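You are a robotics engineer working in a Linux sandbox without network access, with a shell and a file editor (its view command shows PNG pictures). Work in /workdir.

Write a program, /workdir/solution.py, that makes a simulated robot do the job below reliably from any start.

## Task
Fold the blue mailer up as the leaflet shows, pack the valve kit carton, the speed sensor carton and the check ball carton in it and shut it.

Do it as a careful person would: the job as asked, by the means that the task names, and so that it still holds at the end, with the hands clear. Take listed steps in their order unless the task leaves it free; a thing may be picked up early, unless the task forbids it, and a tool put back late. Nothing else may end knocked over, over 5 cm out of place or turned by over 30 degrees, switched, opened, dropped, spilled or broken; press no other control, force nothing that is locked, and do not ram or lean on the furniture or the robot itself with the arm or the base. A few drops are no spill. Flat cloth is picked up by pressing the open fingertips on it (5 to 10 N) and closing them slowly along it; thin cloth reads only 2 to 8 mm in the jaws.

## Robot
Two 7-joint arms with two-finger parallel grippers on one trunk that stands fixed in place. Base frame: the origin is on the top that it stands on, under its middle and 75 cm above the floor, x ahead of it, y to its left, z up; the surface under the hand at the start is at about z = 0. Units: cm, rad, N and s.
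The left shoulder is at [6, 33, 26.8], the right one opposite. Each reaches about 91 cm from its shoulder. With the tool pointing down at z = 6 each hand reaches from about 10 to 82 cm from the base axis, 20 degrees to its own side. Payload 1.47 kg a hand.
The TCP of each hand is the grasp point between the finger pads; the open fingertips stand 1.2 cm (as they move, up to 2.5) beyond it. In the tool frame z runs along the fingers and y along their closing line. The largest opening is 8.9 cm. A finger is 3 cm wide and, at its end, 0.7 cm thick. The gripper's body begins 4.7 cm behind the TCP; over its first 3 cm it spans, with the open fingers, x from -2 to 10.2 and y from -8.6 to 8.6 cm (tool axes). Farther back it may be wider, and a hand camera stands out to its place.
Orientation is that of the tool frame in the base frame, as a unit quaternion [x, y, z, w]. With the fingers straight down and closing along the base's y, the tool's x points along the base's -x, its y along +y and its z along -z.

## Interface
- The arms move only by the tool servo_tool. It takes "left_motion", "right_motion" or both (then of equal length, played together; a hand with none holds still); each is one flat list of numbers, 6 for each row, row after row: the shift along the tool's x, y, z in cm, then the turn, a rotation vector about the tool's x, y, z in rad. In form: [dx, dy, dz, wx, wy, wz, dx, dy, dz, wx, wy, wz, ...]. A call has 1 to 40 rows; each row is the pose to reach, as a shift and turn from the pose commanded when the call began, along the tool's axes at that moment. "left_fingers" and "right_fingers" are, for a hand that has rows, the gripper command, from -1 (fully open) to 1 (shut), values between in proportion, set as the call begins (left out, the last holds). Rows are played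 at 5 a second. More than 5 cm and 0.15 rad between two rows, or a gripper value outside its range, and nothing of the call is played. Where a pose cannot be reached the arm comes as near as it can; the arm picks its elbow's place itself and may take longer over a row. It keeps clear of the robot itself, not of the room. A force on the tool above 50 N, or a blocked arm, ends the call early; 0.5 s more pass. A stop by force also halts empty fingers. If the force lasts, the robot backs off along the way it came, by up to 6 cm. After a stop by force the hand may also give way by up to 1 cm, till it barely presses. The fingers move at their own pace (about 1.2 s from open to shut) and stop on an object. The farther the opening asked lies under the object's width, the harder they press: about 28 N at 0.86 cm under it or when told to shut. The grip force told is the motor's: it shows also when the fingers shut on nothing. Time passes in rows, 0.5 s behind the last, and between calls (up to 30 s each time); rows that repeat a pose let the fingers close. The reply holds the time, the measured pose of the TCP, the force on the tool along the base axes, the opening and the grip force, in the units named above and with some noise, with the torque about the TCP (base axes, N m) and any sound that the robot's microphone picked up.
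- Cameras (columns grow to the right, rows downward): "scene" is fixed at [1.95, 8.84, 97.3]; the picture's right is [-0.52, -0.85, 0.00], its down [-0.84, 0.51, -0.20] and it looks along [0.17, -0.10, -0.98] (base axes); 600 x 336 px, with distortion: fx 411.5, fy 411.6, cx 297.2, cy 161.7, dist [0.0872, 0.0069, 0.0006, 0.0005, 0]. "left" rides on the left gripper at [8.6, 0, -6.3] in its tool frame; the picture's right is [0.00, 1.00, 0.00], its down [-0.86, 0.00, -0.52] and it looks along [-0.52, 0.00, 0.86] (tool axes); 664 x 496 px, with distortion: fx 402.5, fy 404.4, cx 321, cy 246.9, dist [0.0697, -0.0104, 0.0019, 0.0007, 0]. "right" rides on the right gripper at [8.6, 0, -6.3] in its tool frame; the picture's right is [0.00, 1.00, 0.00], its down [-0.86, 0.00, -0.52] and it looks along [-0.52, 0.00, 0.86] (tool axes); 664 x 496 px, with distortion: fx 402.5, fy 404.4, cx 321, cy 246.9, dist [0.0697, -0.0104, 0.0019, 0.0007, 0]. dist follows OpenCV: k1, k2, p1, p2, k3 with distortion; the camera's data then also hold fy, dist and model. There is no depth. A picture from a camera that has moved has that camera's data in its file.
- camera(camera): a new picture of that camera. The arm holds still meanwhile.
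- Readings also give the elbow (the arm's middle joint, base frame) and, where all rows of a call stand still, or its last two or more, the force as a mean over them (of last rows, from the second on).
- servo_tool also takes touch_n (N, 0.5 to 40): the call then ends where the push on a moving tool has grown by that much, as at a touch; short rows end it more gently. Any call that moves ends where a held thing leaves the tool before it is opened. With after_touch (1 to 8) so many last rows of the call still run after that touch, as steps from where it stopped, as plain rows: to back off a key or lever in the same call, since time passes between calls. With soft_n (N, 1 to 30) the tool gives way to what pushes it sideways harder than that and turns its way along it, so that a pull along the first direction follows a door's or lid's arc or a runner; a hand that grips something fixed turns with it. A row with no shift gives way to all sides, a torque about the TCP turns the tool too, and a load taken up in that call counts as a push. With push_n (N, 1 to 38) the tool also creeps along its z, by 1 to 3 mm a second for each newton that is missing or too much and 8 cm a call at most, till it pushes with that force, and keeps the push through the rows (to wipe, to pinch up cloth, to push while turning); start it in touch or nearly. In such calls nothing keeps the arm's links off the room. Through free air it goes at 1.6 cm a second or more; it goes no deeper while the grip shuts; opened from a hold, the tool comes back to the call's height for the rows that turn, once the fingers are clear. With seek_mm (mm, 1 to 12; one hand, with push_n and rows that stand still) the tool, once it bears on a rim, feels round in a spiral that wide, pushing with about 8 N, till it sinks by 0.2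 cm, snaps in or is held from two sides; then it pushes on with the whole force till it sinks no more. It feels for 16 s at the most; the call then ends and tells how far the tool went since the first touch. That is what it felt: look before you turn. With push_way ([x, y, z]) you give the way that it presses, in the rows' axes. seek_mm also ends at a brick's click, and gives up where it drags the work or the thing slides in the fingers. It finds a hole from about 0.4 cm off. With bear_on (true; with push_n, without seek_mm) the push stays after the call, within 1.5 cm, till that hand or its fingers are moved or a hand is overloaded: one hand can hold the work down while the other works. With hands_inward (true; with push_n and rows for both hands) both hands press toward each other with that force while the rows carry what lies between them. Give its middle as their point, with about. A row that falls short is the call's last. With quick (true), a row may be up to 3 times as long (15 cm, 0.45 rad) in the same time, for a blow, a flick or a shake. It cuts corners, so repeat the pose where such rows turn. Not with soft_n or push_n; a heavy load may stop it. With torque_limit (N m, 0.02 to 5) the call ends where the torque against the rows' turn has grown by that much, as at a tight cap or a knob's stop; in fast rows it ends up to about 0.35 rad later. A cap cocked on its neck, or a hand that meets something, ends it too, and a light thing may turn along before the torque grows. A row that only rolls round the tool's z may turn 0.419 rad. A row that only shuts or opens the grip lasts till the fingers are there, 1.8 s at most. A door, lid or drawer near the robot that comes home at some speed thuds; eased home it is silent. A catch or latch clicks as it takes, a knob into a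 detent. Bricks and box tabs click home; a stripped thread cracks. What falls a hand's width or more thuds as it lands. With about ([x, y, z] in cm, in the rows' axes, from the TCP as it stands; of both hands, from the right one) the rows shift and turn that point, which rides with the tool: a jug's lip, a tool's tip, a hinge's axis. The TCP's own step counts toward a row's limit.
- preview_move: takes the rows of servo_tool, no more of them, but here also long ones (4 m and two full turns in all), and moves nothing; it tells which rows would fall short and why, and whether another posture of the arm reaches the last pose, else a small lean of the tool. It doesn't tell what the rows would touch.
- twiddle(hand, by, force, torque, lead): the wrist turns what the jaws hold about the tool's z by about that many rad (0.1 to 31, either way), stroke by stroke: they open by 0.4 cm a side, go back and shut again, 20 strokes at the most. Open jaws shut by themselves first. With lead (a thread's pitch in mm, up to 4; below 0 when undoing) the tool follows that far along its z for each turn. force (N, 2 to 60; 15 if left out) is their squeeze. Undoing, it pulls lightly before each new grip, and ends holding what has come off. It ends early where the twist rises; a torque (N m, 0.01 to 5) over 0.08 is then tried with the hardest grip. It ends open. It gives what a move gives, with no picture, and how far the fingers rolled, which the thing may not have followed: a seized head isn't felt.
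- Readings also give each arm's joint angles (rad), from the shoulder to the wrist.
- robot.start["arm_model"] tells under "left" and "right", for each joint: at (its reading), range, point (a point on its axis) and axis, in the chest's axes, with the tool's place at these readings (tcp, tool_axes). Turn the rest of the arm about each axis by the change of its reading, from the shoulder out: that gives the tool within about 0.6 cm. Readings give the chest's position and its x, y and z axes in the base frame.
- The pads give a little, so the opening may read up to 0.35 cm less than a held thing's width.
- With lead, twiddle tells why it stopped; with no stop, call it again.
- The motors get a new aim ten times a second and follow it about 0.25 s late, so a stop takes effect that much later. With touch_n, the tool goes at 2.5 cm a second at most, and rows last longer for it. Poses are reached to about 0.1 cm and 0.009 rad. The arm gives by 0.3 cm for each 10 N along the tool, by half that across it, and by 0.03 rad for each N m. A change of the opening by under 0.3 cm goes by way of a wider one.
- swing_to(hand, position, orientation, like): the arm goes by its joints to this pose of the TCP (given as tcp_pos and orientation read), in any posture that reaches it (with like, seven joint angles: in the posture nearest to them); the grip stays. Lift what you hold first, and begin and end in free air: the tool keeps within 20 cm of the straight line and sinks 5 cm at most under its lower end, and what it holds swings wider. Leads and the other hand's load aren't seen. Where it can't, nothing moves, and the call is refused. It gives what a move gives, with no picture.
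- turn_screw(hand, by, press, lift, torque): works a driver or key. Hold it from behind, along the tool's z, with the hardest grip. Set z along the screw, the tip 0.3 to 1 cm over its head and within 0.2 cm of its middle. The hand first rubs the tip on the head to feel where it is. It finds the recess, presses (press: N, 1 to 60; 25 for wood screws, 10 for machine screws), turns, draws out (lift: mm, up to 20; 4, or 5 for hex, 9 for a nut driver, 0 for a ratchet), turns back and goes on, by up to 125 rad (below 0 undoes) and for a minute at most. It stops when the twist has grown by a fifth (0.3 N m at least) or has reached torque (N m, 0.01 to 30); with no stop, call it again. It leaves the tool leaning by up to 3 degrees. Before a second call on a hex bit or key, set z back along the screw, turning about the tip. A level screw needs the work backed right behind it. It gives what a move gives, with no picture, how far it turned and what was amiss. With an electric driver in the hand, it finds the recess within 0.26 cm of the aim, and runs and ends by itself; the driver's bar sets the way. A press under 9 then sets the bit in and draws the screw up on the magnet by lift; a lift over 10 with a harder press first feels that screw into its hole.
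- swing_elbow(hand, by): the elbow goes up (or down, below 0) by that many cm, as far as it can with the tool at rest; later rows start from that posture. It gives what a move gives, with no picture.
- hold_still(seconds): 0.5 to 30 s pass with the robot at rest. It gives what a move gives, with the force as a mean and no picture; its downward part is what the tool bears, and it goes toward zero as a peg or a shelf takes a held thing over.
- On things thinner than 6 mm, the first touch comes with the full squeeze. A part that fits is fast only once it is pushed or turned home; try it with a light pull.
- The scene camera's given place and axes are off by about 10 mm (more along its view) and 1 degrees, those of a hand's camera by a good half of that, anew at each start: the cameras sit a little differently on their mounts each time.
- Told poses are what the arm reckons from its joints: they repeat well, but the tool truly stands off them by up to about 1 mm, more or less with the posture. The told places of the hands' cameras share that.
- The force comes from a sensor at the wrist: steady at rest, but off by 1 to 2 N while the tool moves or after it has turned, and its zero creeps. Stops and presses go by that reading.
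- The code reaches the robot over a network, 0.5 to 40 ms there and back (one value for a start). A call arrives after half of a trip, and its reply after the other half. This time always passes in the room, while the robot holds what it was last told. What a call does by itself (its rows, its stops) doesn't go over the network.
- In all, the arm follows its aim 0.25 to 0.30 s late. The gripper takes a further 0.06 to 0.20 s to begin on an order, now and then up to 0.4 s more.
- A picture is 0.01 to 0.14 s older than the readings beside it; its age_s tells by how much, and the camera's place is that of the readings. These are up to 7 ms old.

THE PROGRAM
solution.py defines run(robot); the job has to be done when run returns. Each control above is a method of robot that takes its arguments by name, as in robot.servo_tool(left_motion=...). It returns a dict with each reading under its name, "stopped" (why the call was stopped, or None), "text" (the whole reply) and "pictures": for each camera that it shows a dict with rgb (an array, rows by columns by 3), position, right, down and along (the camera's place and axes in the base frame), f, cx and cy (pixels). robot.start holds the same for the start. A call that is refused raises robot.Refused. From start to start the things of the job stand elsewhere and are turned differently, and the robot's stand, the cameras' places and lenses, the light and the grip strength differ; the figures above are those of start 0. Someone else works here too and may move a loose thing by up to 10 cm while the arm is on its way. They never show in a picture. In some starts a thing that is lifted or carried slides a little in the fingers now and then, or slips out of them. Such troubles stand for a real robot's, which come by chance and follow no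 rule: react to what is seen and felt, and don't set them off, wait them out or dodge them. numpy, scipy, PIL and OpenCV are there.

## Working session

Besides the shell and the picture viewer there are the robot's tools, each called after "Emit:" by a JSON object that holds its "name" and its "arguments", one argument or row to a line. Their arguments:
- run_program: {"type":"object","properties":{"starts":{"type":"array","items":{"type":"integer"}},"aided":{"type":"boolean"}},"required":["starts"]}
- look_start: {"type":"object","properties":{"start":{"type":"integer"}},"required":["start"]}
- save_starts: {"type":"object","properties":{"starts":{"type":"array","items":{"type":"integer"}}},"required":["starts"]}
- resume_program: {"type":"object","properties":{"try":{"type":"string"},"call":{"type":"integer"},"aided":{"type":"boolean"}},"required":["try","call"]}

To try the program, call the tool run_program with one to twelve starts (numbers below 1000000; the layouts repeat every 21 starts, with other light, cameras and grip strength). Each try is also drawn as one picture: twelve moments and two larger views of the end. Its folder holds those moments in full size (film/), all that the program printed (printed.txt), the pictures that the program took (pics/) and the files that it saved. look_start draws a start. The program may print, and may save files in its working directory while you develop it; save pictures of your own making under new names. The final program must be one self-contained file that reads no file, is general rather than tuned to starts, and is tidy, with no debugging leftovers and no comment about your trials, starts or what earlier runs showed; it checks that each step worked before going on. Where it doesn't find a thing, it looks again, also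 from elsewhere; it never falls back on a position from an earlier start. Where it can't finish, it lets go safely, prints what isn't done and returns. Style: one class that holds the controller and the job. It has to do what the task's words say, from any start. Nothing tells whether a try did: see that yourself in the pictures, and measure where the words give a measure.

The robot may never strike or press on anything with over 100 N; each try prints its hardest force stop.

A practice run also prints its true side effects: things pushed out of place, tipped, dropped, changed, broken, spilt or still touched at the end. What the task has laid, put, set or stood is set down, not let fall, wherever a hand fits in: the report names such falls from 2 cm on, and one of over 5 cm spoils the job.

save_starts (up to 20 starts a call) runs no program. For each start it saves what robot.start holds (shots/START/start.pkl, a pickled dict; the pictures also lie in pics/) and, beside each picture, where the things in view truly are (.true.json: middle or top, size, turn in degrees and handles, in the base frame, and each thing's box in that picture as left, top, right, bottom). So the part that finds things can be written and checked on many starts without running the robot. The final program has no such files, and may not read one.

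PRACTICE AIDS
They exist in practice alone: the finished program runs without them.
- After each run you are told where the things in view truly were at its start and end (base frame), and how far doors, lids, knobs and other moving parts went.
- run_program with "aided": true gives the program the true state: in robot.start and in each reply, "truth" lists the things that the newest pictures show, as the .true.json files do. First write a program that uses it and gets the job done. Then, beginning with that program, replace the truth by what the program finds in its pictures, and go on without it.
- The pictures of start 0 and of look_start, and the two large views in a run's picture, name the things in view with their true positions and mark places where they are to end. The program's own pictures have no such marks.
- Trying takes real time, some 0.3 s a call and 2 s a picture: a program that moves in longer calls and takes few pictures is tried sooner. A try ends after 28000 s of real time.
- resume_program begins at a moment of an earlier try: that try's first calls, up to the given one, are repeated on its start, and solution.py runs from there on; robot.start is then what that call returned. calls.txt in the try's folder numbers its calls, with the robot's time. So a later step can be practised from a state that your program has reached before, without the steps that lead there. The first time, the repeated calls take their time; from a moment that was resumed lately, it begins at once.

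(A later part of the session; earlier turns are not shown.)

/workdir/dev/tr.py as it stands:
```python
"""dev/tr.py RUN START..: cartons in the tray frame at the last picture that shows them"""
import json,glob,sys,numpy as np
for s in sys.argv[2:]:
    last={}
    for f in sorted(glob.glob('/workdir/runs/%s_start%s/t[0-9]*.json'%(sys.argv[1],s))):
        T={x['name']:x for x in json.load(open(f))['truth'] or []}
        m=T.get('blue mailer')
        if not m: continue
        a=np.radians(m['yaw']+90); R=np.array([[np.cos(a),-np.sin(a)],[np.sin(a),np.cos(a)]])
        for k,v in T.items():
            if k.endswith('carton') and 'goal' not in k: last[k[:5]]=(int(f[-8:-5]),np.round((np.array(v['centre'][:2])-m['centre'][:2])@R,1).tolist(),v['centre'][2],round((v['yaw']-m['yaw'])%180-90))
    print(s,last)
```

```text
truly, at the start (base frame, cm): blue mailer middle [11.0, -15.5, 0.2], turned -77.0 degrees; valve kit carton middle [27.2, 9.6, 0.9], turned 36.0 degrees; blue mailer inside top [11.4, -15.4, 0.3], turned -77.0 degrees; speed sensor carton middle [8.5, -52.0, 0.9], turned 0.0 degrees; check ball carton middle [20.6, -44.4, 0.8], turned 4.0 degrees; leaflet middle [50.5, -11.0, 13.3], turned -94.0 degrees; blue mailer tuck flap middle [35.3, -10.0, 0.2], turned to 0.0 degrees (shut 90.0, open 0.0); blue mailer left lid wing middle [25.2, -1.5, 0.2], turned to 0.0 degrees (shut 90.0, open 0.0); blue mailer lid middle [27.5, -11.8, 0.2], turned to 0.0 degrees (shut 90.0, open 0.0); blue mailer right lid wing middle [29.8, -22.1, 0.2], turned to 0.0 degrees (shut 90.0, open 0.0); blue mailer left back ear middle [16.7, -2.6, 0.2], turned to -0.0 degrees (shut 90.0, open 0.0); blue mailer back wall middle [19.3, -13.6, 0.2], turned to -0.0 degrees (shut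 90.0, open 0.0)
truly, at the end (base frame, cm): blue mailer left wall top middle [25.1, 8.4, 6.5], turned to 81.5 degrees (shut 90.0, open 0.0); blue mailer left lid wing middle [25.1, 7.4, 3.9], turned to 94.7 degrees (shut 90.0, open 0.0); blue mailer lid middle [24.9, -0.6, 6.2], turned to 91.3 degrees (shut 90.0, open 0.0); blue mailer left inner wall middle [25.0, 8.1, 3.5], turned to 97.8 degrees (shut 90.0, open 0.0); blue mailer left outer wall middle [25.1, 8.8, 3.3], turned to 89.6 degrees (shut 90.0, open 0.0); blue mailer right wall top middle [24.7, -9.6, 6.5], turned to 80.2 degrees (shut 90.0, open 0.0); blue mailer front wall middle [19.5, -0.5, 3.3], turned to 89.1 degrees (shut 90.0, open 0.0); blue mailer tuck flap middle [19.8, -0.5, 3.2], turned to 88.3 degrees (shut 90.0, open 0.0); blue mailer right outer wall middle [24.7, -9.9, 3.3], turned to 89.6 degrees (shut 90.0, open 0.0); blue mailer right lid wing middle [24.9, -8.6, 3.9], turned to 95.5 degrees (shut 90.0, open 0.0); blue mailer right inner wall middle [24.8, -9.2, 3.5], turned to 99.0 degrees (shut 90.0, open 0.0); blue mailer right front ear middle [21.7, -9.5, 3.2], turned to 89.5 degrees (shut 90.0, open 0.0); blue mailer back wall middle [30.2, -0.7, 3.3], turned to 91.2 degrees (shut 90.0, open 0.0); leaflet middle [50.5, -11.0, 13.3], turned -94.0 degrees
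truly, parts that move: blue mailer tuck flap turns from 90 (shut) to 0 (open) degrees: 0 at the start, 0 to 115.1 on the way, 88.3 at the end; blue mailer left lid wing turns from 90 (shut) to 0 (open) degrees: 0 at the start, 0 to 172 on the way, 94.7 at the end; blue mailer lid turns from 90 (shut) to 0 (open) degrees: 0 at the start, -0.6 to 91.3 on the way, 91.3 at the end; blue mailer right lid wing turns from 90 (shut) to 0 (open) degrees: 0 at the start, 0 to 172 on the way, 95.5 at the end; blue mailer left back ear turns from 90 (shut) to 0 (open) degrees: -0 at the start, -30.7 to 146.7 on the way, 89.5 at the end; blue mailer back wall turns from 90 (shut) to 0 (open) degrees: -0 at the start, -0.1 to 148.6 on the way, 91.2 at the end; blue mailer right back ear turns from 90 (shut) to 0 (open) degrees: -0 at the start, -30.7 to 145.6 on the way, 89.5 at the end; blue mailer right outer wall turns from 90 (shut) to 0 (open) degrees: 0 at the start, -0.1 to 90.4 on the way, 89.6 at the end

start 97: the program ran to its end; ended at 1091 s after 532 calls; force stops 0; side effects: valve carton was dropped, not set down; valve kit carton was let fall 6 cm into its place; picture: runs/087_start97/film.png
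truly, at the start (base frame, cm): blue mailer middle [9.0, 16.9, 0.2], turned -82.0 degrees; valve kit carton middle [25.6, 42.0, 0.9], turned -56.0 degrees; blue mailer inside top [9.4, 17.0, 0.3], turned -82.0 degrees; speed sensor carton middle [27.3, -4.1, 0.9], turned -45.0 degrees; check ball carton middle [16.3, -12.9, 0.8], turned 162.0 degrees; leaflet middle [49.5, 19.2, 13.3], turned -89.0 degrees; blue mailer tuck flap middle [33.7, 20.6, 0.2], turned to 0.0 degrees (shut 90.0, open 0.0); blue mailer right lid wing middle [27.3, 9.0, 0.2], turned to 0.0 degrees (shut 90.0, open 0.0); blue mailer lid middle [25.8, 19.4, 0.2], turned to 0.0 degrees (shut 90.0, open 0.0); blue mailer right back ear middle [19.0, 6.9, 0.2], turned to -0.0 degrees (shut 90.0, open 0.0); blue mailer back wall middle [17.5, 18.2, 0.2], turned to -0.0 degrees (shut 90.0, open 0.0); blue mailer left lid wing middle [24.3, 29.8, 0.2], turned to 0.0 degrees (shut 90.0, open 0.0); blue mailer right outer wall middle [10.8, 4.6, 0.2], turned to 0.0 degrees (shut 90.0, open 0.0); blue mailer right wall top middle [11.4, 1.1, 0.2], turned to -0.0 degrees (shut 90.0, open 0.0); blue mailer right inner wall middle [11.9, -2.3, 0.2], turned to -0.0 degrees (shut 90.0, open 0.0)
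truly, at the end (base frame, cm): blue mailer left wall top middle [25.6, 8.7, 6.5], turned to 81.1 degrees (shut 90.0, open 0.0); blue mailer left lid wing middle [25.6, 7.7, 3.9], turned to 94.8 degrees (shut 90.0, open 0.0); blue mailer lid middle [25.1, -0.3, 6.2], turned to 91.3 degrees (shut 90.0, open 0.0); blue mailer left inner wall middle [25.5, 8.3, 3.5], turned to 98.1 degrees (shut 90.0, open 0.0); blue mailer left outer wall middle [25.6, 9.0, 3.3], turned to 89.6 degrees (shut 90.0, open 0.0); blue mailer right wall top middle [24.5, -9.3, 6.5], turned to 81.2 degrees (shut 90.0, open 0.0); blue mailer front wall middle [19.6, 0.0, 3.3], turned to 89.1 degrees (shut 90.0, open 0.0); blue mailer tuck flap middle [19.9, 0.0, 3.2], turned to 88.3 degrees (shut 90.0, open 0.0); blue mailer right outer wall middle [24.5, -9.6, 3.3], turned to 89.6 degrees (shut 90.0, open 0.0); blue mailer right lid wing middle [24.7, -8.2, 3.9], turned to 96.7 degrees (shut 90.0, open 0.0); blue mailer right inner wall middle [24.5, -8.9, 3.5], turned to 98.1 degrees (shut 90.0, open 0.0); blue mailer right front ear middle [21.5, -9.1, 3.2], turned to 89.5 degrees (shut 90.0, open 0.0); blue mailer back wall middle [30.4, -0.6, 3.3], turned to 91.2 degrees (shut 90.0, open 0.0); leaflet middle [49.5, 19.2, 13.3], turned -89.0 degrees
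truly, parts that move: blue mailer tuck flap turns from 90 (shut) to 0 (open) degrees: 0 at the start, -0.1 to 114.8 on the way, 88.3 at the end; blue mailer right lid wing turns from 90 (shut) to 0 (open) degrees: 0 at the start, 0 to 172 on the way, 96.7 at the end; blue mailer lid turns from 90 (shut) to 0 (open) degrees: 0 at the start, -0.8 to 91.3 on the way, 91.3 at the end; blue mailer right back ear turns from 90 (shut) to 0 (open) degrees: -0 at the start, -31 to 146.3 on the way, 89.5 at the end; blue mailer back wall turns from 90 (shut) to 0 (open) degrees: -0 at the start, -0.1 to 148.4 on the way, 91.2 at the end; blue mailer left lid wing turns from 90 (shut) to 0 (open) degrees: 0 at the start, 0 to 172 on the way, 94.8 at the end; blue mailer right outer wall turns from 90 (shut) to 0 (open) degrees: 0 at the start, -2.1 to 90.4 on the way, 89.6 at the end; blue mailer right wall top turns from 90 (shut) to 0 (open) degrees: -0 at the start, -0.5 to 92.8 on the way, 81.2 at the end

start 98: the program ran to its end; ended at 882 s after 420 calls; force stops 0; side effects: valve carton was dropped, not set down; valve kit carton was let fall 7 cm into its place; picture: runs/087_start98/film.png
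truly, at the start (base frame, cm): blue mailer middle [10.9, 14.5, 0.2], turned -86.0 degrees; valve kit carton middle [22.3, 45.0, 0.9], turned -53.0 degrees; speed sensor carton middle [26.2, -4.8, 0.9], turned -10.0 degrees; check ball carton middle [4.3, -13.4, 0.8], turned 77.0 degrees; leaflet middle [51.4, 9.3, 13.3], turned -92.0 degrees; blue mailer right lid wing middle [28.6, 5.3, 0.2], turned to 0.0 degrees (shut 90.0, open 0.0); blue mailer tuck flap middle [35.8, 16.4, 0.2], turned to 0.0 degrees (shut 90.0, open 0.0); blue mailer lid middle [27.8, 15.8, 0.2], turned to 0.0 degrees (shut 90.0, open 0.0); blue mailer right back ear middle [20.1, 3.8, 0.2], turned to -0.0 degrees (shut 90.0, open 0.0); blue mailer back wall middle [19.4, 15.2, 0.2], turned to -0.0 degrees (shut 90.0, open 0.0); blue mailer left lid wing middle [27.0, 26.3, 0.2], turned to 0.0 degrees (shut 90.0, open 0.0); blue mailer right outer wall middle [11.8, 2.1, 0.2], turned to 0.0 degrees (shut 90.0, open 0.0); blue mailer right wall top middle [12.1, -1.4, 0.2], turned to -0.0 degrees (shut 90.0, open 0.0); blue mailer right inner wall middle [12.3, -4.8, 0.2], turned to -0.0 degrees (shut 90.0, open 0.0)
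truly, at the end (base frame, cm): blue mailer middle [24.6, -0.4, 0.2], turned -92.0 degrees; blue mailer left wall top middle [24.9, 8.6, 6.5], turned to 81.1 degrees (shut 90.0, open 0.0); blue mailer left lid wing middle [25.0, 7.6, 3.9], turned to 95.6 degrees (shut 90.0, open 0.0); blue mailer lid middle [24.7, -0.4, 6.2], turned to 91.3 degrees (shut 90.0, open 0.0); blue mailer left inner wall middle [24.9, 8.2, 3.5], turned to 98.2 degrees (shut 90.0, open 0.0); blue mailer left front ear middle [21.9, 8.7, 3.2], turned to 89.5 degrees (shut 90.0, open 0.0); blue mailer left outer wall middle [25.0, 8.9, 3.3], turned to 89.6 degrees (shut 90.0, open 0.0); blue mailer right wall top middle [24.3, -9.4, 6.5], turned to 80.8 degrees (shut 90.0, open 0.0); blue mailer front wall middle [19.2, -0.2, 3.3], turned to 89.1 degrees (shut 90.0, open 0.0); blue mailer tuck flap middle [19.5, -0.2, 3.2], turned to 88.3 degrees (shut 90.0, open 0.0); blue mailer right outer wall middle [24.3, -9.8, 3.3], turned to 89.6 degrees (shut 90.0, open 0.0); blue mailer right lid wing middle [24.5, -8.3, 3.9], turned to 98.3 degrees (shut 90.0, open 0.0); blue mailer right inner wall middle [24.4, -9.0, 3.5], turned to 98.5 degrees (shut 90.0, open 0.0); blue mailer right front ear middle [21.3, -9.3, 3.2], turned to 89.5 degrees (shut 90.0, open 0.0); blue mailer back wall middle [30.0, -0.6, 3.3], turned to 91.2 degrees (shut 90.0, open 0.0); leaflet middle [51.4, 9.3, 13.3], turned -92.0 degrees
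truly, parts that move: blue mailer right lid wing turns from 90 (shut) to 0 (open) degrees: 0 at the start, 0 to 172 on the way, 98.3 at the end; blue mailer tuck flap turns from 90 (shut) to 0 (open) degrees: 0 at the start, 0 to 115.1 on the way, 88.3 at the end; blue mailer lid turns from 90 (shut) to 0 (open) degrees: 0 at the start, -0.9 to 91.3 on the way, 91.3 at the end; blue mailer right back ear turns from 90 (shut) to 0 (open) degrees: -0 at the start, -30.5 to 146.7 on the way, 89.5 at the end; blue mailer back wall turns from 90 (shut) to 0 (open) degrees: -0 at the start, -0 to 148.5 on the way, 91.2 at the end; blue mailer left lid wing turns from 90 (shut) to 0 (open) degrees: 0 at the start, 0 to 172 on the way, 95.6 at the end; blue mailer right outer wall turns from 90 (shut) to 0 (open) degrees: 0 at the start, -1.5 to 90.4 on the way, 89.6 at the end; blue mailer right wall top turns from 90 (shut) to 0 (open) degrees: -0 at the start, -0.4 to 97.1 on the way, 80.8 at the end
```

```bash
cd /workdir && for s in 87 88 89 90 91 92 93 94 95 96 97 98; do echo "== $s $(grep -h 'TICKET\|INJECT' runs/087_start$s/log.txt | tr '\n' ';' | sed 's/array//g; s/INJECT//g; s/ +/ /g' | cut -c1-260)"; done; python3 dev/tr.py 087 87 88 89 90 91 92 93 94 95 96 97 98; dev/c 087 93 12 | tail -22;  dev/c 087 93 13 170
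```

```text
== 87 TICKET 11 {}; skip overfold fold_front_wall; skip overfold fold_back_wall; wing miss; wing miss;
== 88 TICKET 0 {'valve kit': 12.5}; drop valve kit 12.5; now (([ 0.34, 12.01,  0.9 ]), [7.2, 3.6, 1.7], -180.0);
== 89 TICKET 10 {'check ball': 0.2}; drop check ball 0.2; now (([0.47, 0.16, 1.1 ]), [4.8, 3.4, 1.6], 0.0); wing miss; wing miss;
== 90 TICKET 5 {'speed sensor': 8}; drop speed sensor 8; now (([ 0.37, -4.84,  1.2 ]), [6.6, 3.8, 1.8], 0.0);
== 91 TICKET 6 {'speed sensor': 4}; drop speed sensor 4; now (([ 0.63, -3.52,  1.2 ]), [6.6, 3.8, 1.8], 1.0);
== 92 TICKET 4 {'speed sensor': 13.5}; drop speed sensor 13.5; now (([  0.37, -12.82,   0.9 ]), [6.6, 3.8, 1.8], 180.0);
== 93 TICKET 8 {'check ball': 5}; drop check ball 5; now (([ 0.42, -4.69,  2.9 ]), [4.8, 3.4, 1.6], -2.0);
== 94 TICKET 9 {'valve kit': 21, 'speed sensor': 15.2}; drop valve kit 21; now (([ 1.38, 20.51,  0.9 ]), [7.2, 3.6, 1.7], -1.0); drop speed sensor 15.2; now (([  0.42, -14.9 ,   0.9 ]), [6.6, 3.8, 1.8], 0.0);
== 95 TICKET 1 {'valve kit': 9}; drop valve kit 9; now (([0.17, 4.63, 1.2 ]), [7.2, 3.6, 1.7], 1.0);
== 96 TICKET 7 {'check ball': 10}; drop check ball 10; now (([ -0.65, -14.52,   0.8 ]), [4.8, 3.4, 1.6], 169.0);
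== 97 TICKET 2 {'valve kit': 6}; drop valve kit 6; now (([0.6 , 5.32, 1.2 ]), [7.2, 3.6, 1.7], -180.0);
== 98 TICKET 3 {'valve kit': 3, 'check ball': 17}; drop valve kit 3; now (([0.42, 2.66, 1.2 ]), [7.2, 3.6, 1.7], 2.0); drop check ball 17; now (([  0.69, -16.91,   0.8 ]), [4.8, 3.4, 1.6], 179.0);
87 {'valve': (474, [0.5, 5.1], 1.2, 1), 'speed': (474, [0.5, -4.9], 1.2, 0), 'check': (474, [0.3, 0.1], 1.1, 1)}
88 {'valve': (402, [0.6, 5.1], 1.2, 0), 'speed': (402, [0.4, -4.9], 1.2, 0), 'check': (402, [0.5, 0.0], 1.1, 1)}
89 {'valve': (394, [0.3, 5.2], 1.2, 1), 'speed': (394, [0.5, -4.8], 1.2, 0), 'check': (394, [0.5, 0.1], 1.1, -2)}
90 {'valve': (346, [0.4, 5.1], 1.2, 2), 'speed': (346, [0.5, -4.8], 1.2, 0), 'check': (346, [0.5, 0.0], 1.1, 0)}
91 {'valve': (367, [0.2, 4.9], 1.2, 0), 'speed': (367, [0.5, -4.8], 1.2, -1), 'check': (367, [0.3, 0.2], 1.1, -1)}
92 {'valve': (398, [0.3, 5.0], 1.2, 1), 'speed': (398, [0.5, -4.8], 1.2, 0), 'check': (398, [0.6, 0.1], 1.1, 0)}
93 {'valve': (308, [0.5, 5.1], 1.2, 0), 'speed': (308, [0.2, -4.7], 1.2, 0), 'check': (308, [0.3, -4.6], 2.9, -2)}
94 {'valve': (452, [1.0, 5.0], 1.2, 0), 'speed': (452, [0.3, -4.8], 1.2, 0), 'check': (452, [0.5, 0.1], 1.1, 2)}
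95 {'valve': (358, [0.1, 4.9], 1.2, 0), 'speed': (358, [0.4, -4.8], 1.2, 1), 'check': (358, [0.5, 0.1], 1.1, 0)}
96 {'valve': (429, [0.4, 5.3], 1.2, 1), 'speed': (429, [0.5, -4.8], 1.2, 0), 'check': (429, [0.4, 0.2], 1.1, -1)}
97 {'valve': (528, [0.7, 5.3], 1.2, 0), 'speed': (528, [0.6, -4.8], 1.2, -1), 'check': (528, [0.6, 0.1], 1.1, -1)}
98 {'valve': (416, [0.5, 5.1], 1.2, 0), 'speed': (416, [0.6, -4.9], 1.2, 0), 'check': (416, [0.6, 0.1], 1.1, -1)}
 272 pack r [0.34 -7.14 7.9] F [0 0 -1] g 3.41 
 273 pack r [0.35 -4.7 7.87] F [0 0 -1] g 3.41 
INJECT drop check ball 5
 274 grip r [0.33 -4.69 7.94] F [0 0 0] g 4.11 
 275 grip r [0.35 -4.69 7.84] F [0 0 -1] g 2.81 
 276 grip r [0.34 -4.69 7.93] F [0 0 -1] g 4.0 
 277 lift r [0.37 -4.69 10.49] F [0 0 0] g 4.0 
INJECT now (array([0.42, -4.69, 2.9]), [4.8, 3.4, 1.6], -2.0)
 279 lift r [0.36 -4.7 11] F [0 1 0] g 4.0 
 280 trace r [-2.1 -0.02 12.96] F [0 0 0] g 0.0 
* 281 locate OK [114 15] [25.03 0.08 -0.14] err [0.05 0.1] front 86/86, back 85/85?, lid -0/0?, flap 5/4?, Lfe 90?, Lbe 90/89?, Lo
 282 trace r [1.46 -7.31 4.54] F [0 0 0] g 0.0 
 283 trace r [1.43 -7.3 3.38] F [0 0 1] g 0.0 STOP4 TOUCH
 284 nudge r [1.42 -7.77 11.32] F [0 0 0] g 0.0 
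 285 trace r [-2 0.02 13.04] F [0 0 0] g 0.0 
* 286 locate OK [118 13] [25.03 -0.11 -0.22] err [0.03 0.09] front 86/86, back 85/85?, lid -0/0?, flap 5/4?, Lfe 90/89?, Lbe 90?, 
 287 trace r [1.36 -7.18 4.59] F [0 0 0] g 0.0 
 288 trace r [1.34 -7.21 3.37] F [0 0 1] g 0.0 STOP4 TOUCH
 289 nudge r [1.34 -7.71 11.4] F [0 0 0] g 0.0 
 290 trace r [-1.99 0.03 12.95] F [0 0 0] g 0.0 
* 291 locate OK [115 14] [25.07 -0.26 -0.3] err [0.07 0.04] front 86/86, back 85/85?, lid 0/0?, flap 5/4?, Lfe 90/89?, Lbe 90?, Lo
 292 pack r [1.54 -22 16.95] F [0 0 0] g 0.0 
===== 13 fold the wings and the flap call 292 t 623.7 18:54:25
 293 travel_both l [-0.01 20.11 18] F [1 0 1] g 0.0 
 293 travel_both r [0.19 -20.08 17.87] F [0 0 0] g 0.0 
 294 travel_both l [-0.01 20.11 18] F [1 0 1] g 0.0 
 294 travel_both r [0.07 -19.99 17.91] F [0 0 0] g 0.0 
 295 look r [-3.01 -12.93 14.94] F [0 0 0] g 0.0 
* 296 locate OK [67 0] [25.02 -0.21 -0.5] err [0.03 0.16] front 87/86, back 85?, lid 0/0?, flap 5/4?, Lfe 90?, Lbe 90?, Louter 90?, Lstrip 82/81?, Linner 98?, Rfe 90/89?,
 297 trace r [-5.66 -6.27 7.57] F [0 0 0] g 4.52 
 298 trace r [-5.49 -6.28 2.96] F [0 0 1] g 4.52 STOP11 TOUCH
 299 grip r [-5.49 -6.28 2.82] F [0 0 0] g 2.99 
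 300 let_go r [-5.42 -6.31 11.82] F [0 -1 -1] g 2.99 
 301 look r [-2.96 -12.96 14.94] F [0 0 0] g 2.99 
* 302 locate OK [102 2] [25.02 -0.21 -0.26] err [0.05 0.11] front 87/86, back 84?, lid 0/0?, flap 5/4?, Lfe 90?, Lbe 90?, Louter 90?, Lstrip 82/81, Linner 98?, Rfe 90/89?
 303 trace r [-5.65 -6.3 7.51] F [0 0 0] g 4.52 
 304 trace r [-5.36 -6.29 2.95] F [0 0 0] g 4.52 STOP11 TOUCH
 305 grip r [-5.34 -6.25 2.92] F [0 0 3] g 2.99 
 306 let_go r [-5.42 -6.31 11.79] F [0 0 0] g 2.99 
 307 look r [-3.03 -13.05 14.84] F [0 0 0] g 2.99 
* 308 locate OK [92 3] [25 -0.23 -0.46] err [0.01 0.1] front 87/86, back 85?, lid 0/0?, flap 5/4?, Lfe 90?, Lbe 90?, Louter 90, Lstrip 82/81?, Linner 98?, Rfe 90/89?, Rbe
 309 trace r [-5.77 -6.37 7.46] F [0 0 0] g 4.52 
 310 trace r [-5.55 -6.34 2.94] F [0 -1 1] g 4.52 STOP11 TOUCH
 311 grip r [-5.54 -6.33 2.85] F [0 0 2] g 2.99 
 312 let_go r [-5.54 -6.35 11.83] F [0 0 0] g 2.99 
!!!!! Trouble('the front wall could not be gripped') 
 313 grip l [0 20.09 17.96] F [1 1 0] g 2.99 
 314 lift l [0.01 20.13 25.58] F [1 0 0] g 2.99 
 315 grip r [-5.56 -6.32 11.86] F [0 0 0] g 4.0 
 316 lift r [-5.52 -6.43 25.6] F [0 0 -1] g 4.0 
end 667.6 18:55:12
```

```bash
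cd /workdir && for s in 97 94 96 87; do echo $s $(grep '^=====' runs/087_start$s/log.txt | sed -E 's/===== ([0-9]+) .* call ([0-9]+) .*/\1:\2/' | tr '\n' ' '); done; dev/c 087 97 1 150 | grep '^\*\|STOP' | head -30
```

```text
97 0:0 1:10 2:66 3:105 4:132 5:143 6:152 7:171 8:192 9:230 10:266 11:283 12:445 13:469 14:512
94 0:0 1:10 2:44 3:61 4:88 5:99 6:108 7:127 8:148 9:186 10:221 11:297 12:369 13:393 14:436
96 0:0 1:9 2:43 3:77 4:104 5:115 6:124 7:143 8:164 9:202 10:238 11:261 12:294 13:371 14:414
87 0:0 1:9 2:55 3:72 4:99 5:119 6:140 7:159 8:180 9:218 10:254 11:348 12:370 13:394 14:459
* 13 cartons speed [27.42 -4.22] 135 m0.02 e0.2 z0.9
* 22 cartons speed [33.88 -32.97] 33 m0.03 e0.0 z0.9
* 24 cartons speed [34.13 -32.83] 32 m0.02 e0.3 z0.9
 29 lift r [16.37 -53.53 0.38] F [0 0 1] g 3.79 STOP5 TOUCH
* 33 cartons speed [32.83 -33.63] 29 m0.03 e0.3 z0.9
* 35 cartons check [16.23 -12.8] 162 m0.03 e0.1 z0.8
 40 lift r [9.78 -57.03 0.37] F [1 0 0] g 3.4 STOP5 TOUCH
* 44 cartons check [27.02 -38] 29 m0.03 e0.1 z0.8
* 47 locate OK [300 0] [9.08 17.15 8.23] err [0.08 0.17] 
 50 carry_blank l [24.18 10.48 0] F [0 0 1] g 0.0 STOP9 TOUCH 
 52 carry_blank r [24.3 -10.67 0.03] F [0 0 0] g 0.0 STOP7 TOUCH
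* 66 calibrate [0.59 0.38 -0.21 0.3 0.26 -0.3 -0.4 0.3 0.64 0.05 -0.3 0.03] OK [772 0] [7.96 4.76 0.34] err [0.09 0.02] 
* 66 cartons valve [25.6 41.83] 124 m0.05 e0.2 z0.9 speed [33.03 -33.44] 29 m0.04 e0.2 z0.9
```

```bash
cd /workdir && dev/c 087 97 11 150 | grep '^\*\|STOP\|INJ\|ERR' | cut -c1-125 | head -70; echo; dev/c 087 87 10 150 | grep '^\*\|STOP\|INJ\|ERR' | cut -c1-125 | head -40;  dev/c 087 97 2 150 | grep '^\*\|raise_flap\|grip\|push' | cut -c1-110
```

```text
* 287 cartons speed [33.08 -33.57] 30 m0.01 e0.0 z0.9
 291 transport r [3.64 -24.45 2.93] F [0 1 -2] g 3.21 STOP40 LEFT
* 296 cartons speed [28.56 -24.08] 94 m0.03 e0.0 z0.9 check [27.09 -37.86] 30 m0.03 e0.0 z0.8
* 300 locate OK [57 0] [25.01 -0.1 0.07] err [0.01 0] front 86/86, back 85/85?, lid -1/0?, flap 5/4?, Lfe 90?, Lbe 90/89?, Lo
* 309 cartons speed [28.56 -23.99] 95 m0.03 e0.1 z0.9
* 311 cartons speed [28.59 -24.07] 94 m0.02 e0.0 z0.9 check [27.08 -37.83] 29 m0.04 e0.1 z0.8
 316 lift r [8.04 -47.52 0.29] F [0 0 0] g 3.79 STOP5 TOUCH
* 320 cartons speed [32.96 -33.46] 30 m0.02 e0.1 z0.9 check [27.2 -37.85] 29 m0.03 e0.1 z0.8
* 324 locate OK [53 0] [25.07 13.98 -0.21] err [0.07 -0.01] front 86/86, back 84/85?, lid -0/0?, flap 5/4?, Lfe 90/89?, Lbe 9
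* 334 cartons speed [32.99 -33.47] 30 m0.01 e0.0 z0.9
* 341 cartons speed [41.6 -37.39] 27 m0.02 e0.0 z0.9
* 343 cartons
* 345 cartons speed [41.64 -37.37] 27 m0.01 e0.1 z0.9
 349 transport r [15.33 -36.4 3.32] F [0 1 -2] g 3.21 STOP10 LEFT
* 354 cartons
* 356 cartons
* 359 cartons check [27.25 -37.82] 29 m0.04 e0.2 z0.8
* 362 cartons
* 365 cartons speed [41.25 -37.39] 43 m0.03 e0.0 z0.9 check [27.14 -37.84] 30 m0.04 e0.1 z0.8
* 367 cartons
* 369 cartons speed [41.35 -37.4] 42 m0.01 e0.0 z0.9
 374 lift r [9.56 -33.41 1] F [0 0 1] g 3.79 STOP5 TOUCH
* 378 cartons check [27.2 -37.88] 31 m0.04 e0.1 z0.8
* 380 cartons speed [34.52 -33.31] 90 m0.02 e0.0 z0.9
 384 transport r [2.57 -22.78 2.9] F [0 0 3] g 3.16 STOP40 LEFT
* 389 cartons speed [28.6 -23.71] 122 m0.03 e0.0 z0.9 check [27.1 -37.85] 31 m0.03 e0.0 z0.8
* 393 locate OK [55 0] [24.92 -0.05 0.08] err [0.02 -0.05] front 86/86, back 84/85?, lid -0/0?, flap 5/4?, Lfe 90/89?, Lbe 90
* 402 cartons speed [28.55 -23.67] 122 m0.03 e0.1 z0.9
* 404 cartons speed [28.58 -23.69] 122 m0.02 e0.0 z0.9
 409 lift r [9.53 -47.58 0.28] F [0 0 0] g 3.79 STOP5 TOUCH
* 413 cartons speed [34.49 -33.57] 90 m0.01 e0.0 z0.9 check [27.19 -37.87] 30 m0.04 e0.1 z0.8
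* 417 locate OK [54 0] [25.17 13.98 -0.25] err [0.09 -0.02] front 86/86, back 84/85?, lid -0/0?, flap 5/4?, Lfe 90/89?, Lbe 9
* 427 cartons speed [34.5 -33.58] 90 m0.01 e0.0 z0.9
 433 lift r [0.46 -2.43 0.73] F [0 0 0] g 3.79 STOP15 TOUCH
* 438 locate OK [108 4] [24.94 0.13 -0.28] err [0.06 0] front 86/86, back 85/85?, lid 0/0?, flap 5/4?, Lfe 90?, Lbe 90/89?, L
* 444 locate OK [111 6] [24.96 0.15 -0.31] err [0.06 0] front 86/86, back 85/85?, lid 1/0?, flap 5/4?, Lfe 90/89?, Lbe 90?, L

* 259 cartons valve [32.95 33.59] 89 m0.02 e0.1 z0.9
 263 transport l [7.57 31.86 2.88] F [0 0 0] g 3.0 STOP8 LEFT
* 268 cartons valve [32.72 33.51] 80 m0.06 e0.1 z0.9
* 270 cartons valve [32.74 33.47] 79 m0.02 e0.1 z0.9
 274 transport l [4.45 25.49 2.98] F [0 0 0] g 2.92 STOP28 LEFT
* 279 cartons valve [30.08 26.45] 128 m0.06 e0.1 z0.9
* 281 cartons valve [30.05 26.48] 127 m0.02 e0.1 z0.9
 285 transport l [3.52 24.1 2.95] F [0 -1 0] g 2.92 STOP13 LEFT
* 290 cartons valve [29.21 25.26] 95 m0.08 e0.0 z0.9
* 294 locate OK [54 0] [24.76 -0.34 1.08] err [0.13 -0.02] front 87/87, back 86/86?, lid -2/1?, flap 5/4?, Lfe 90/90?, Lbe 90
* 303 cartons valve [29.11 25.24] 96 m0.05 e0.1 z0.9
* 306 cartons valve [29.1 25.21] 95 m0.04 e0.1 z0.9
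 311 lift l [8.02 47.51 0.28] F [0 0 0] g 3.6 STOP5 TOUCH 
* 315 cartons valve [32.94 33.5] 90 m0.02 e0.1 z0.9
* 320 locate OK [57 0] [25.04 -14.07 0.4] err [0.12 -0.02] front 87/87, back 87/86?, lid -2/0?, flap 5/4?, Lfe 90/90?, Lbe 90
* 330 cartons valve [32.98 33.51] 90 m0.02 e0.1 z0.9
 336 lift l [0.47 2.48 0.78] F [0 0 0] g 3.6 STOP15 TOUCH
* 341 locate OK [116 12] [24.92 -0.13 0.32] err [0.02 -0.1] front 87/87, back 86/86?, lid -1/0?, flap 5/4?, Lfe 90/90?, Lbe 9
* 347 locate OK [116 11] [24.93 -0.11 0.31] err [0.05 -0.07] front 87/87, back 86/86?, lid -0/0?, flap 5/4?, Lfe 90/90?, Lbe 
* 69 locate OK [142 0] [7.97 4.76 0.39] err [0.11 0.03] flap -1/-0
 72 push r [15.71 -2.58 0.77] F [-2 -5 25] g 8.53 
 73 raise_flap l [23.81 4.16 1.1] F [0 0 0] g 8.88 
 75 push l [23.22 4.17 0.42] F [10 1 0] g 8.92 
 76 raise_flap l [21.85 4.23 3.58] F [11 4 3] g 8.92 
 77 raise_flap l [23.62 4.14 0.62] F [0 0 0] g 8.88 ERR 0.6/0 
 78 raise_flap l [18.33 4.11 4.36] F [9 0 3] g 8.92 ERR 0.6/1 
 81 grip l [22.17 4.06 1.56] F [-3 0 10] g 0.64 
 84 grip l [22.33 4.06 2.79] F [0 0 0] g 8.88 
* 93 locate OK [144 0] [6.53 4.79 0.59] err [0.14 0.04] flap 51/49
 96 push r [15.61 -2.47 0.77] F [-1 -5 29] g 8.6 
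 97 raise_flap l [23.82 4.18 1.03] F [0 0 0] g 8.88 
 99 raise_flap l [23.08 4.27 0.29] F [0 0 0] g 8.88 
 100 raise_flap l [17.99 4.25 4.11] F [8 2 1] g 8.92 
 103 grip l [22.08 4.06 1.54] F [-3 2 15] g 0.56 
```

```bash
cd /workdir && for d in runs/074_* runs/083_* runs/087_*; do s=${d##*start}; r=${d:5:3}; echo -n "$s: $(dev/c $r $s 2 | grep -A1 'trace l \[2[12]' | grep 'grip l' | sed -E 's/.*F \[(.*)\] g ([0-9.]+).*/\2(\1)/' | tr '\n' ' ') "; done; echo; dev/c 087 97 2 | tail -12; dev/c 087 97 3 | head -4
```

```text
63: 0.35(-4 5 20)  64: 0.4(-4 2 13)  65: 0.48(-6 5 21)  66: 0.31(-4 1 12)  67: 0.65(-6 4 22) 0.47(-3 4 16)  68: 0.44(-7 6 25)  69: 0.35(-1 0 2)  70: 0.36(-7 4 19)  71: 0.58(-3 0 13)  72: 0.47(-5 2 20)  73: 0.43(-4 3 13)  74: 0.38(-5 2 16)  75: 0.6(-2 2 14) 0.48(-2 4 16)  76: 0.41(-5 4 18)  77: 0.64(-6 4 19) 0.48(-4 2 14)  78: 0.41(1 -2 0)  79: 0.57(-4 -1 11)  80: 0.48(-5 1 13)  81: 0.6(-4 1 15) 0.51(-2 2 12)  82: 0.53(-4 3 23)  83: 0.48(-5 3 15)  84: 0.48(-7 2 15)  85: 0.52(-4 4 16)  86: 0.39(-7 5 24)  87: 0.48(-1 -1 6)  88: 0.35(-6 5 19)  89: 0.32(-5 1 11)  90: 0.56(-6 4 18)  91: 0.35(-8 7 26)  92: 0.44(-3 1 13)  93: 0.57(-6 4 17)  94: 0.35(-4 2 12)  95: 0.53(-4 1 15)  96: 0.6(-5 3 15) 0.48(-5 2 18)  97: 0.64(-3 0 10) 0.56(-3 2 15)  98: 0.47(-3 1 13)  
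 94 trace r [15.66 -2.48 1.9] F [0 0 0] g 7.97 
 95 lift r [15.66 -2.52 0.91] F [0 0 2] g 7.97 STOP9 TOUCH
 96 push r [15.61 -2.47 0.77] F [-1 -5 29] g 8.6 
 97 raise_flap l [23.82 4.18 1.03] F [0 0 0] g 8.88 
 98 lift l [23.9 4.27 0.3] F [0 0 0] g 8.88 STOP7 TOUCH 
 99 raise_flap l [23.08 4.27 0.29] F [0 0 0] g 8.88 
 100 raise_flap l [17.99 4.25 4.11] F [8 2 1] g 8.92 
 101 trace l [18.21 4.05 2.83] F [7 2 7] g 8.88 ERR 0.5/1 
 102 trace l [22.07 4.07 1.55] F [-4 3 16] g 0.56 
 103 grip l [22.08 4.06 1.54] F [-3 2 15] g 0.56 
 104 take_flap r [15.61 -2.84 2.19] F [0 1 1] g 8.04 STOP3 LEFT
 105 take_flap r [15.59 -5.44 6.54] F [0 0 0] g 7.99 
===== 3 break the creases call 105 t 227.8 18:40:50
 106 slide l [31.73 2.92 1.55] F [-2 1 5] g 0.28 
 107 look r [7.99 -11.97 15.9] F [0 1 1] g 7.99 
* 108 locate OK [176 0] [16.15 3.98 0.23] err [0.07 0.03] flap 89/89
```

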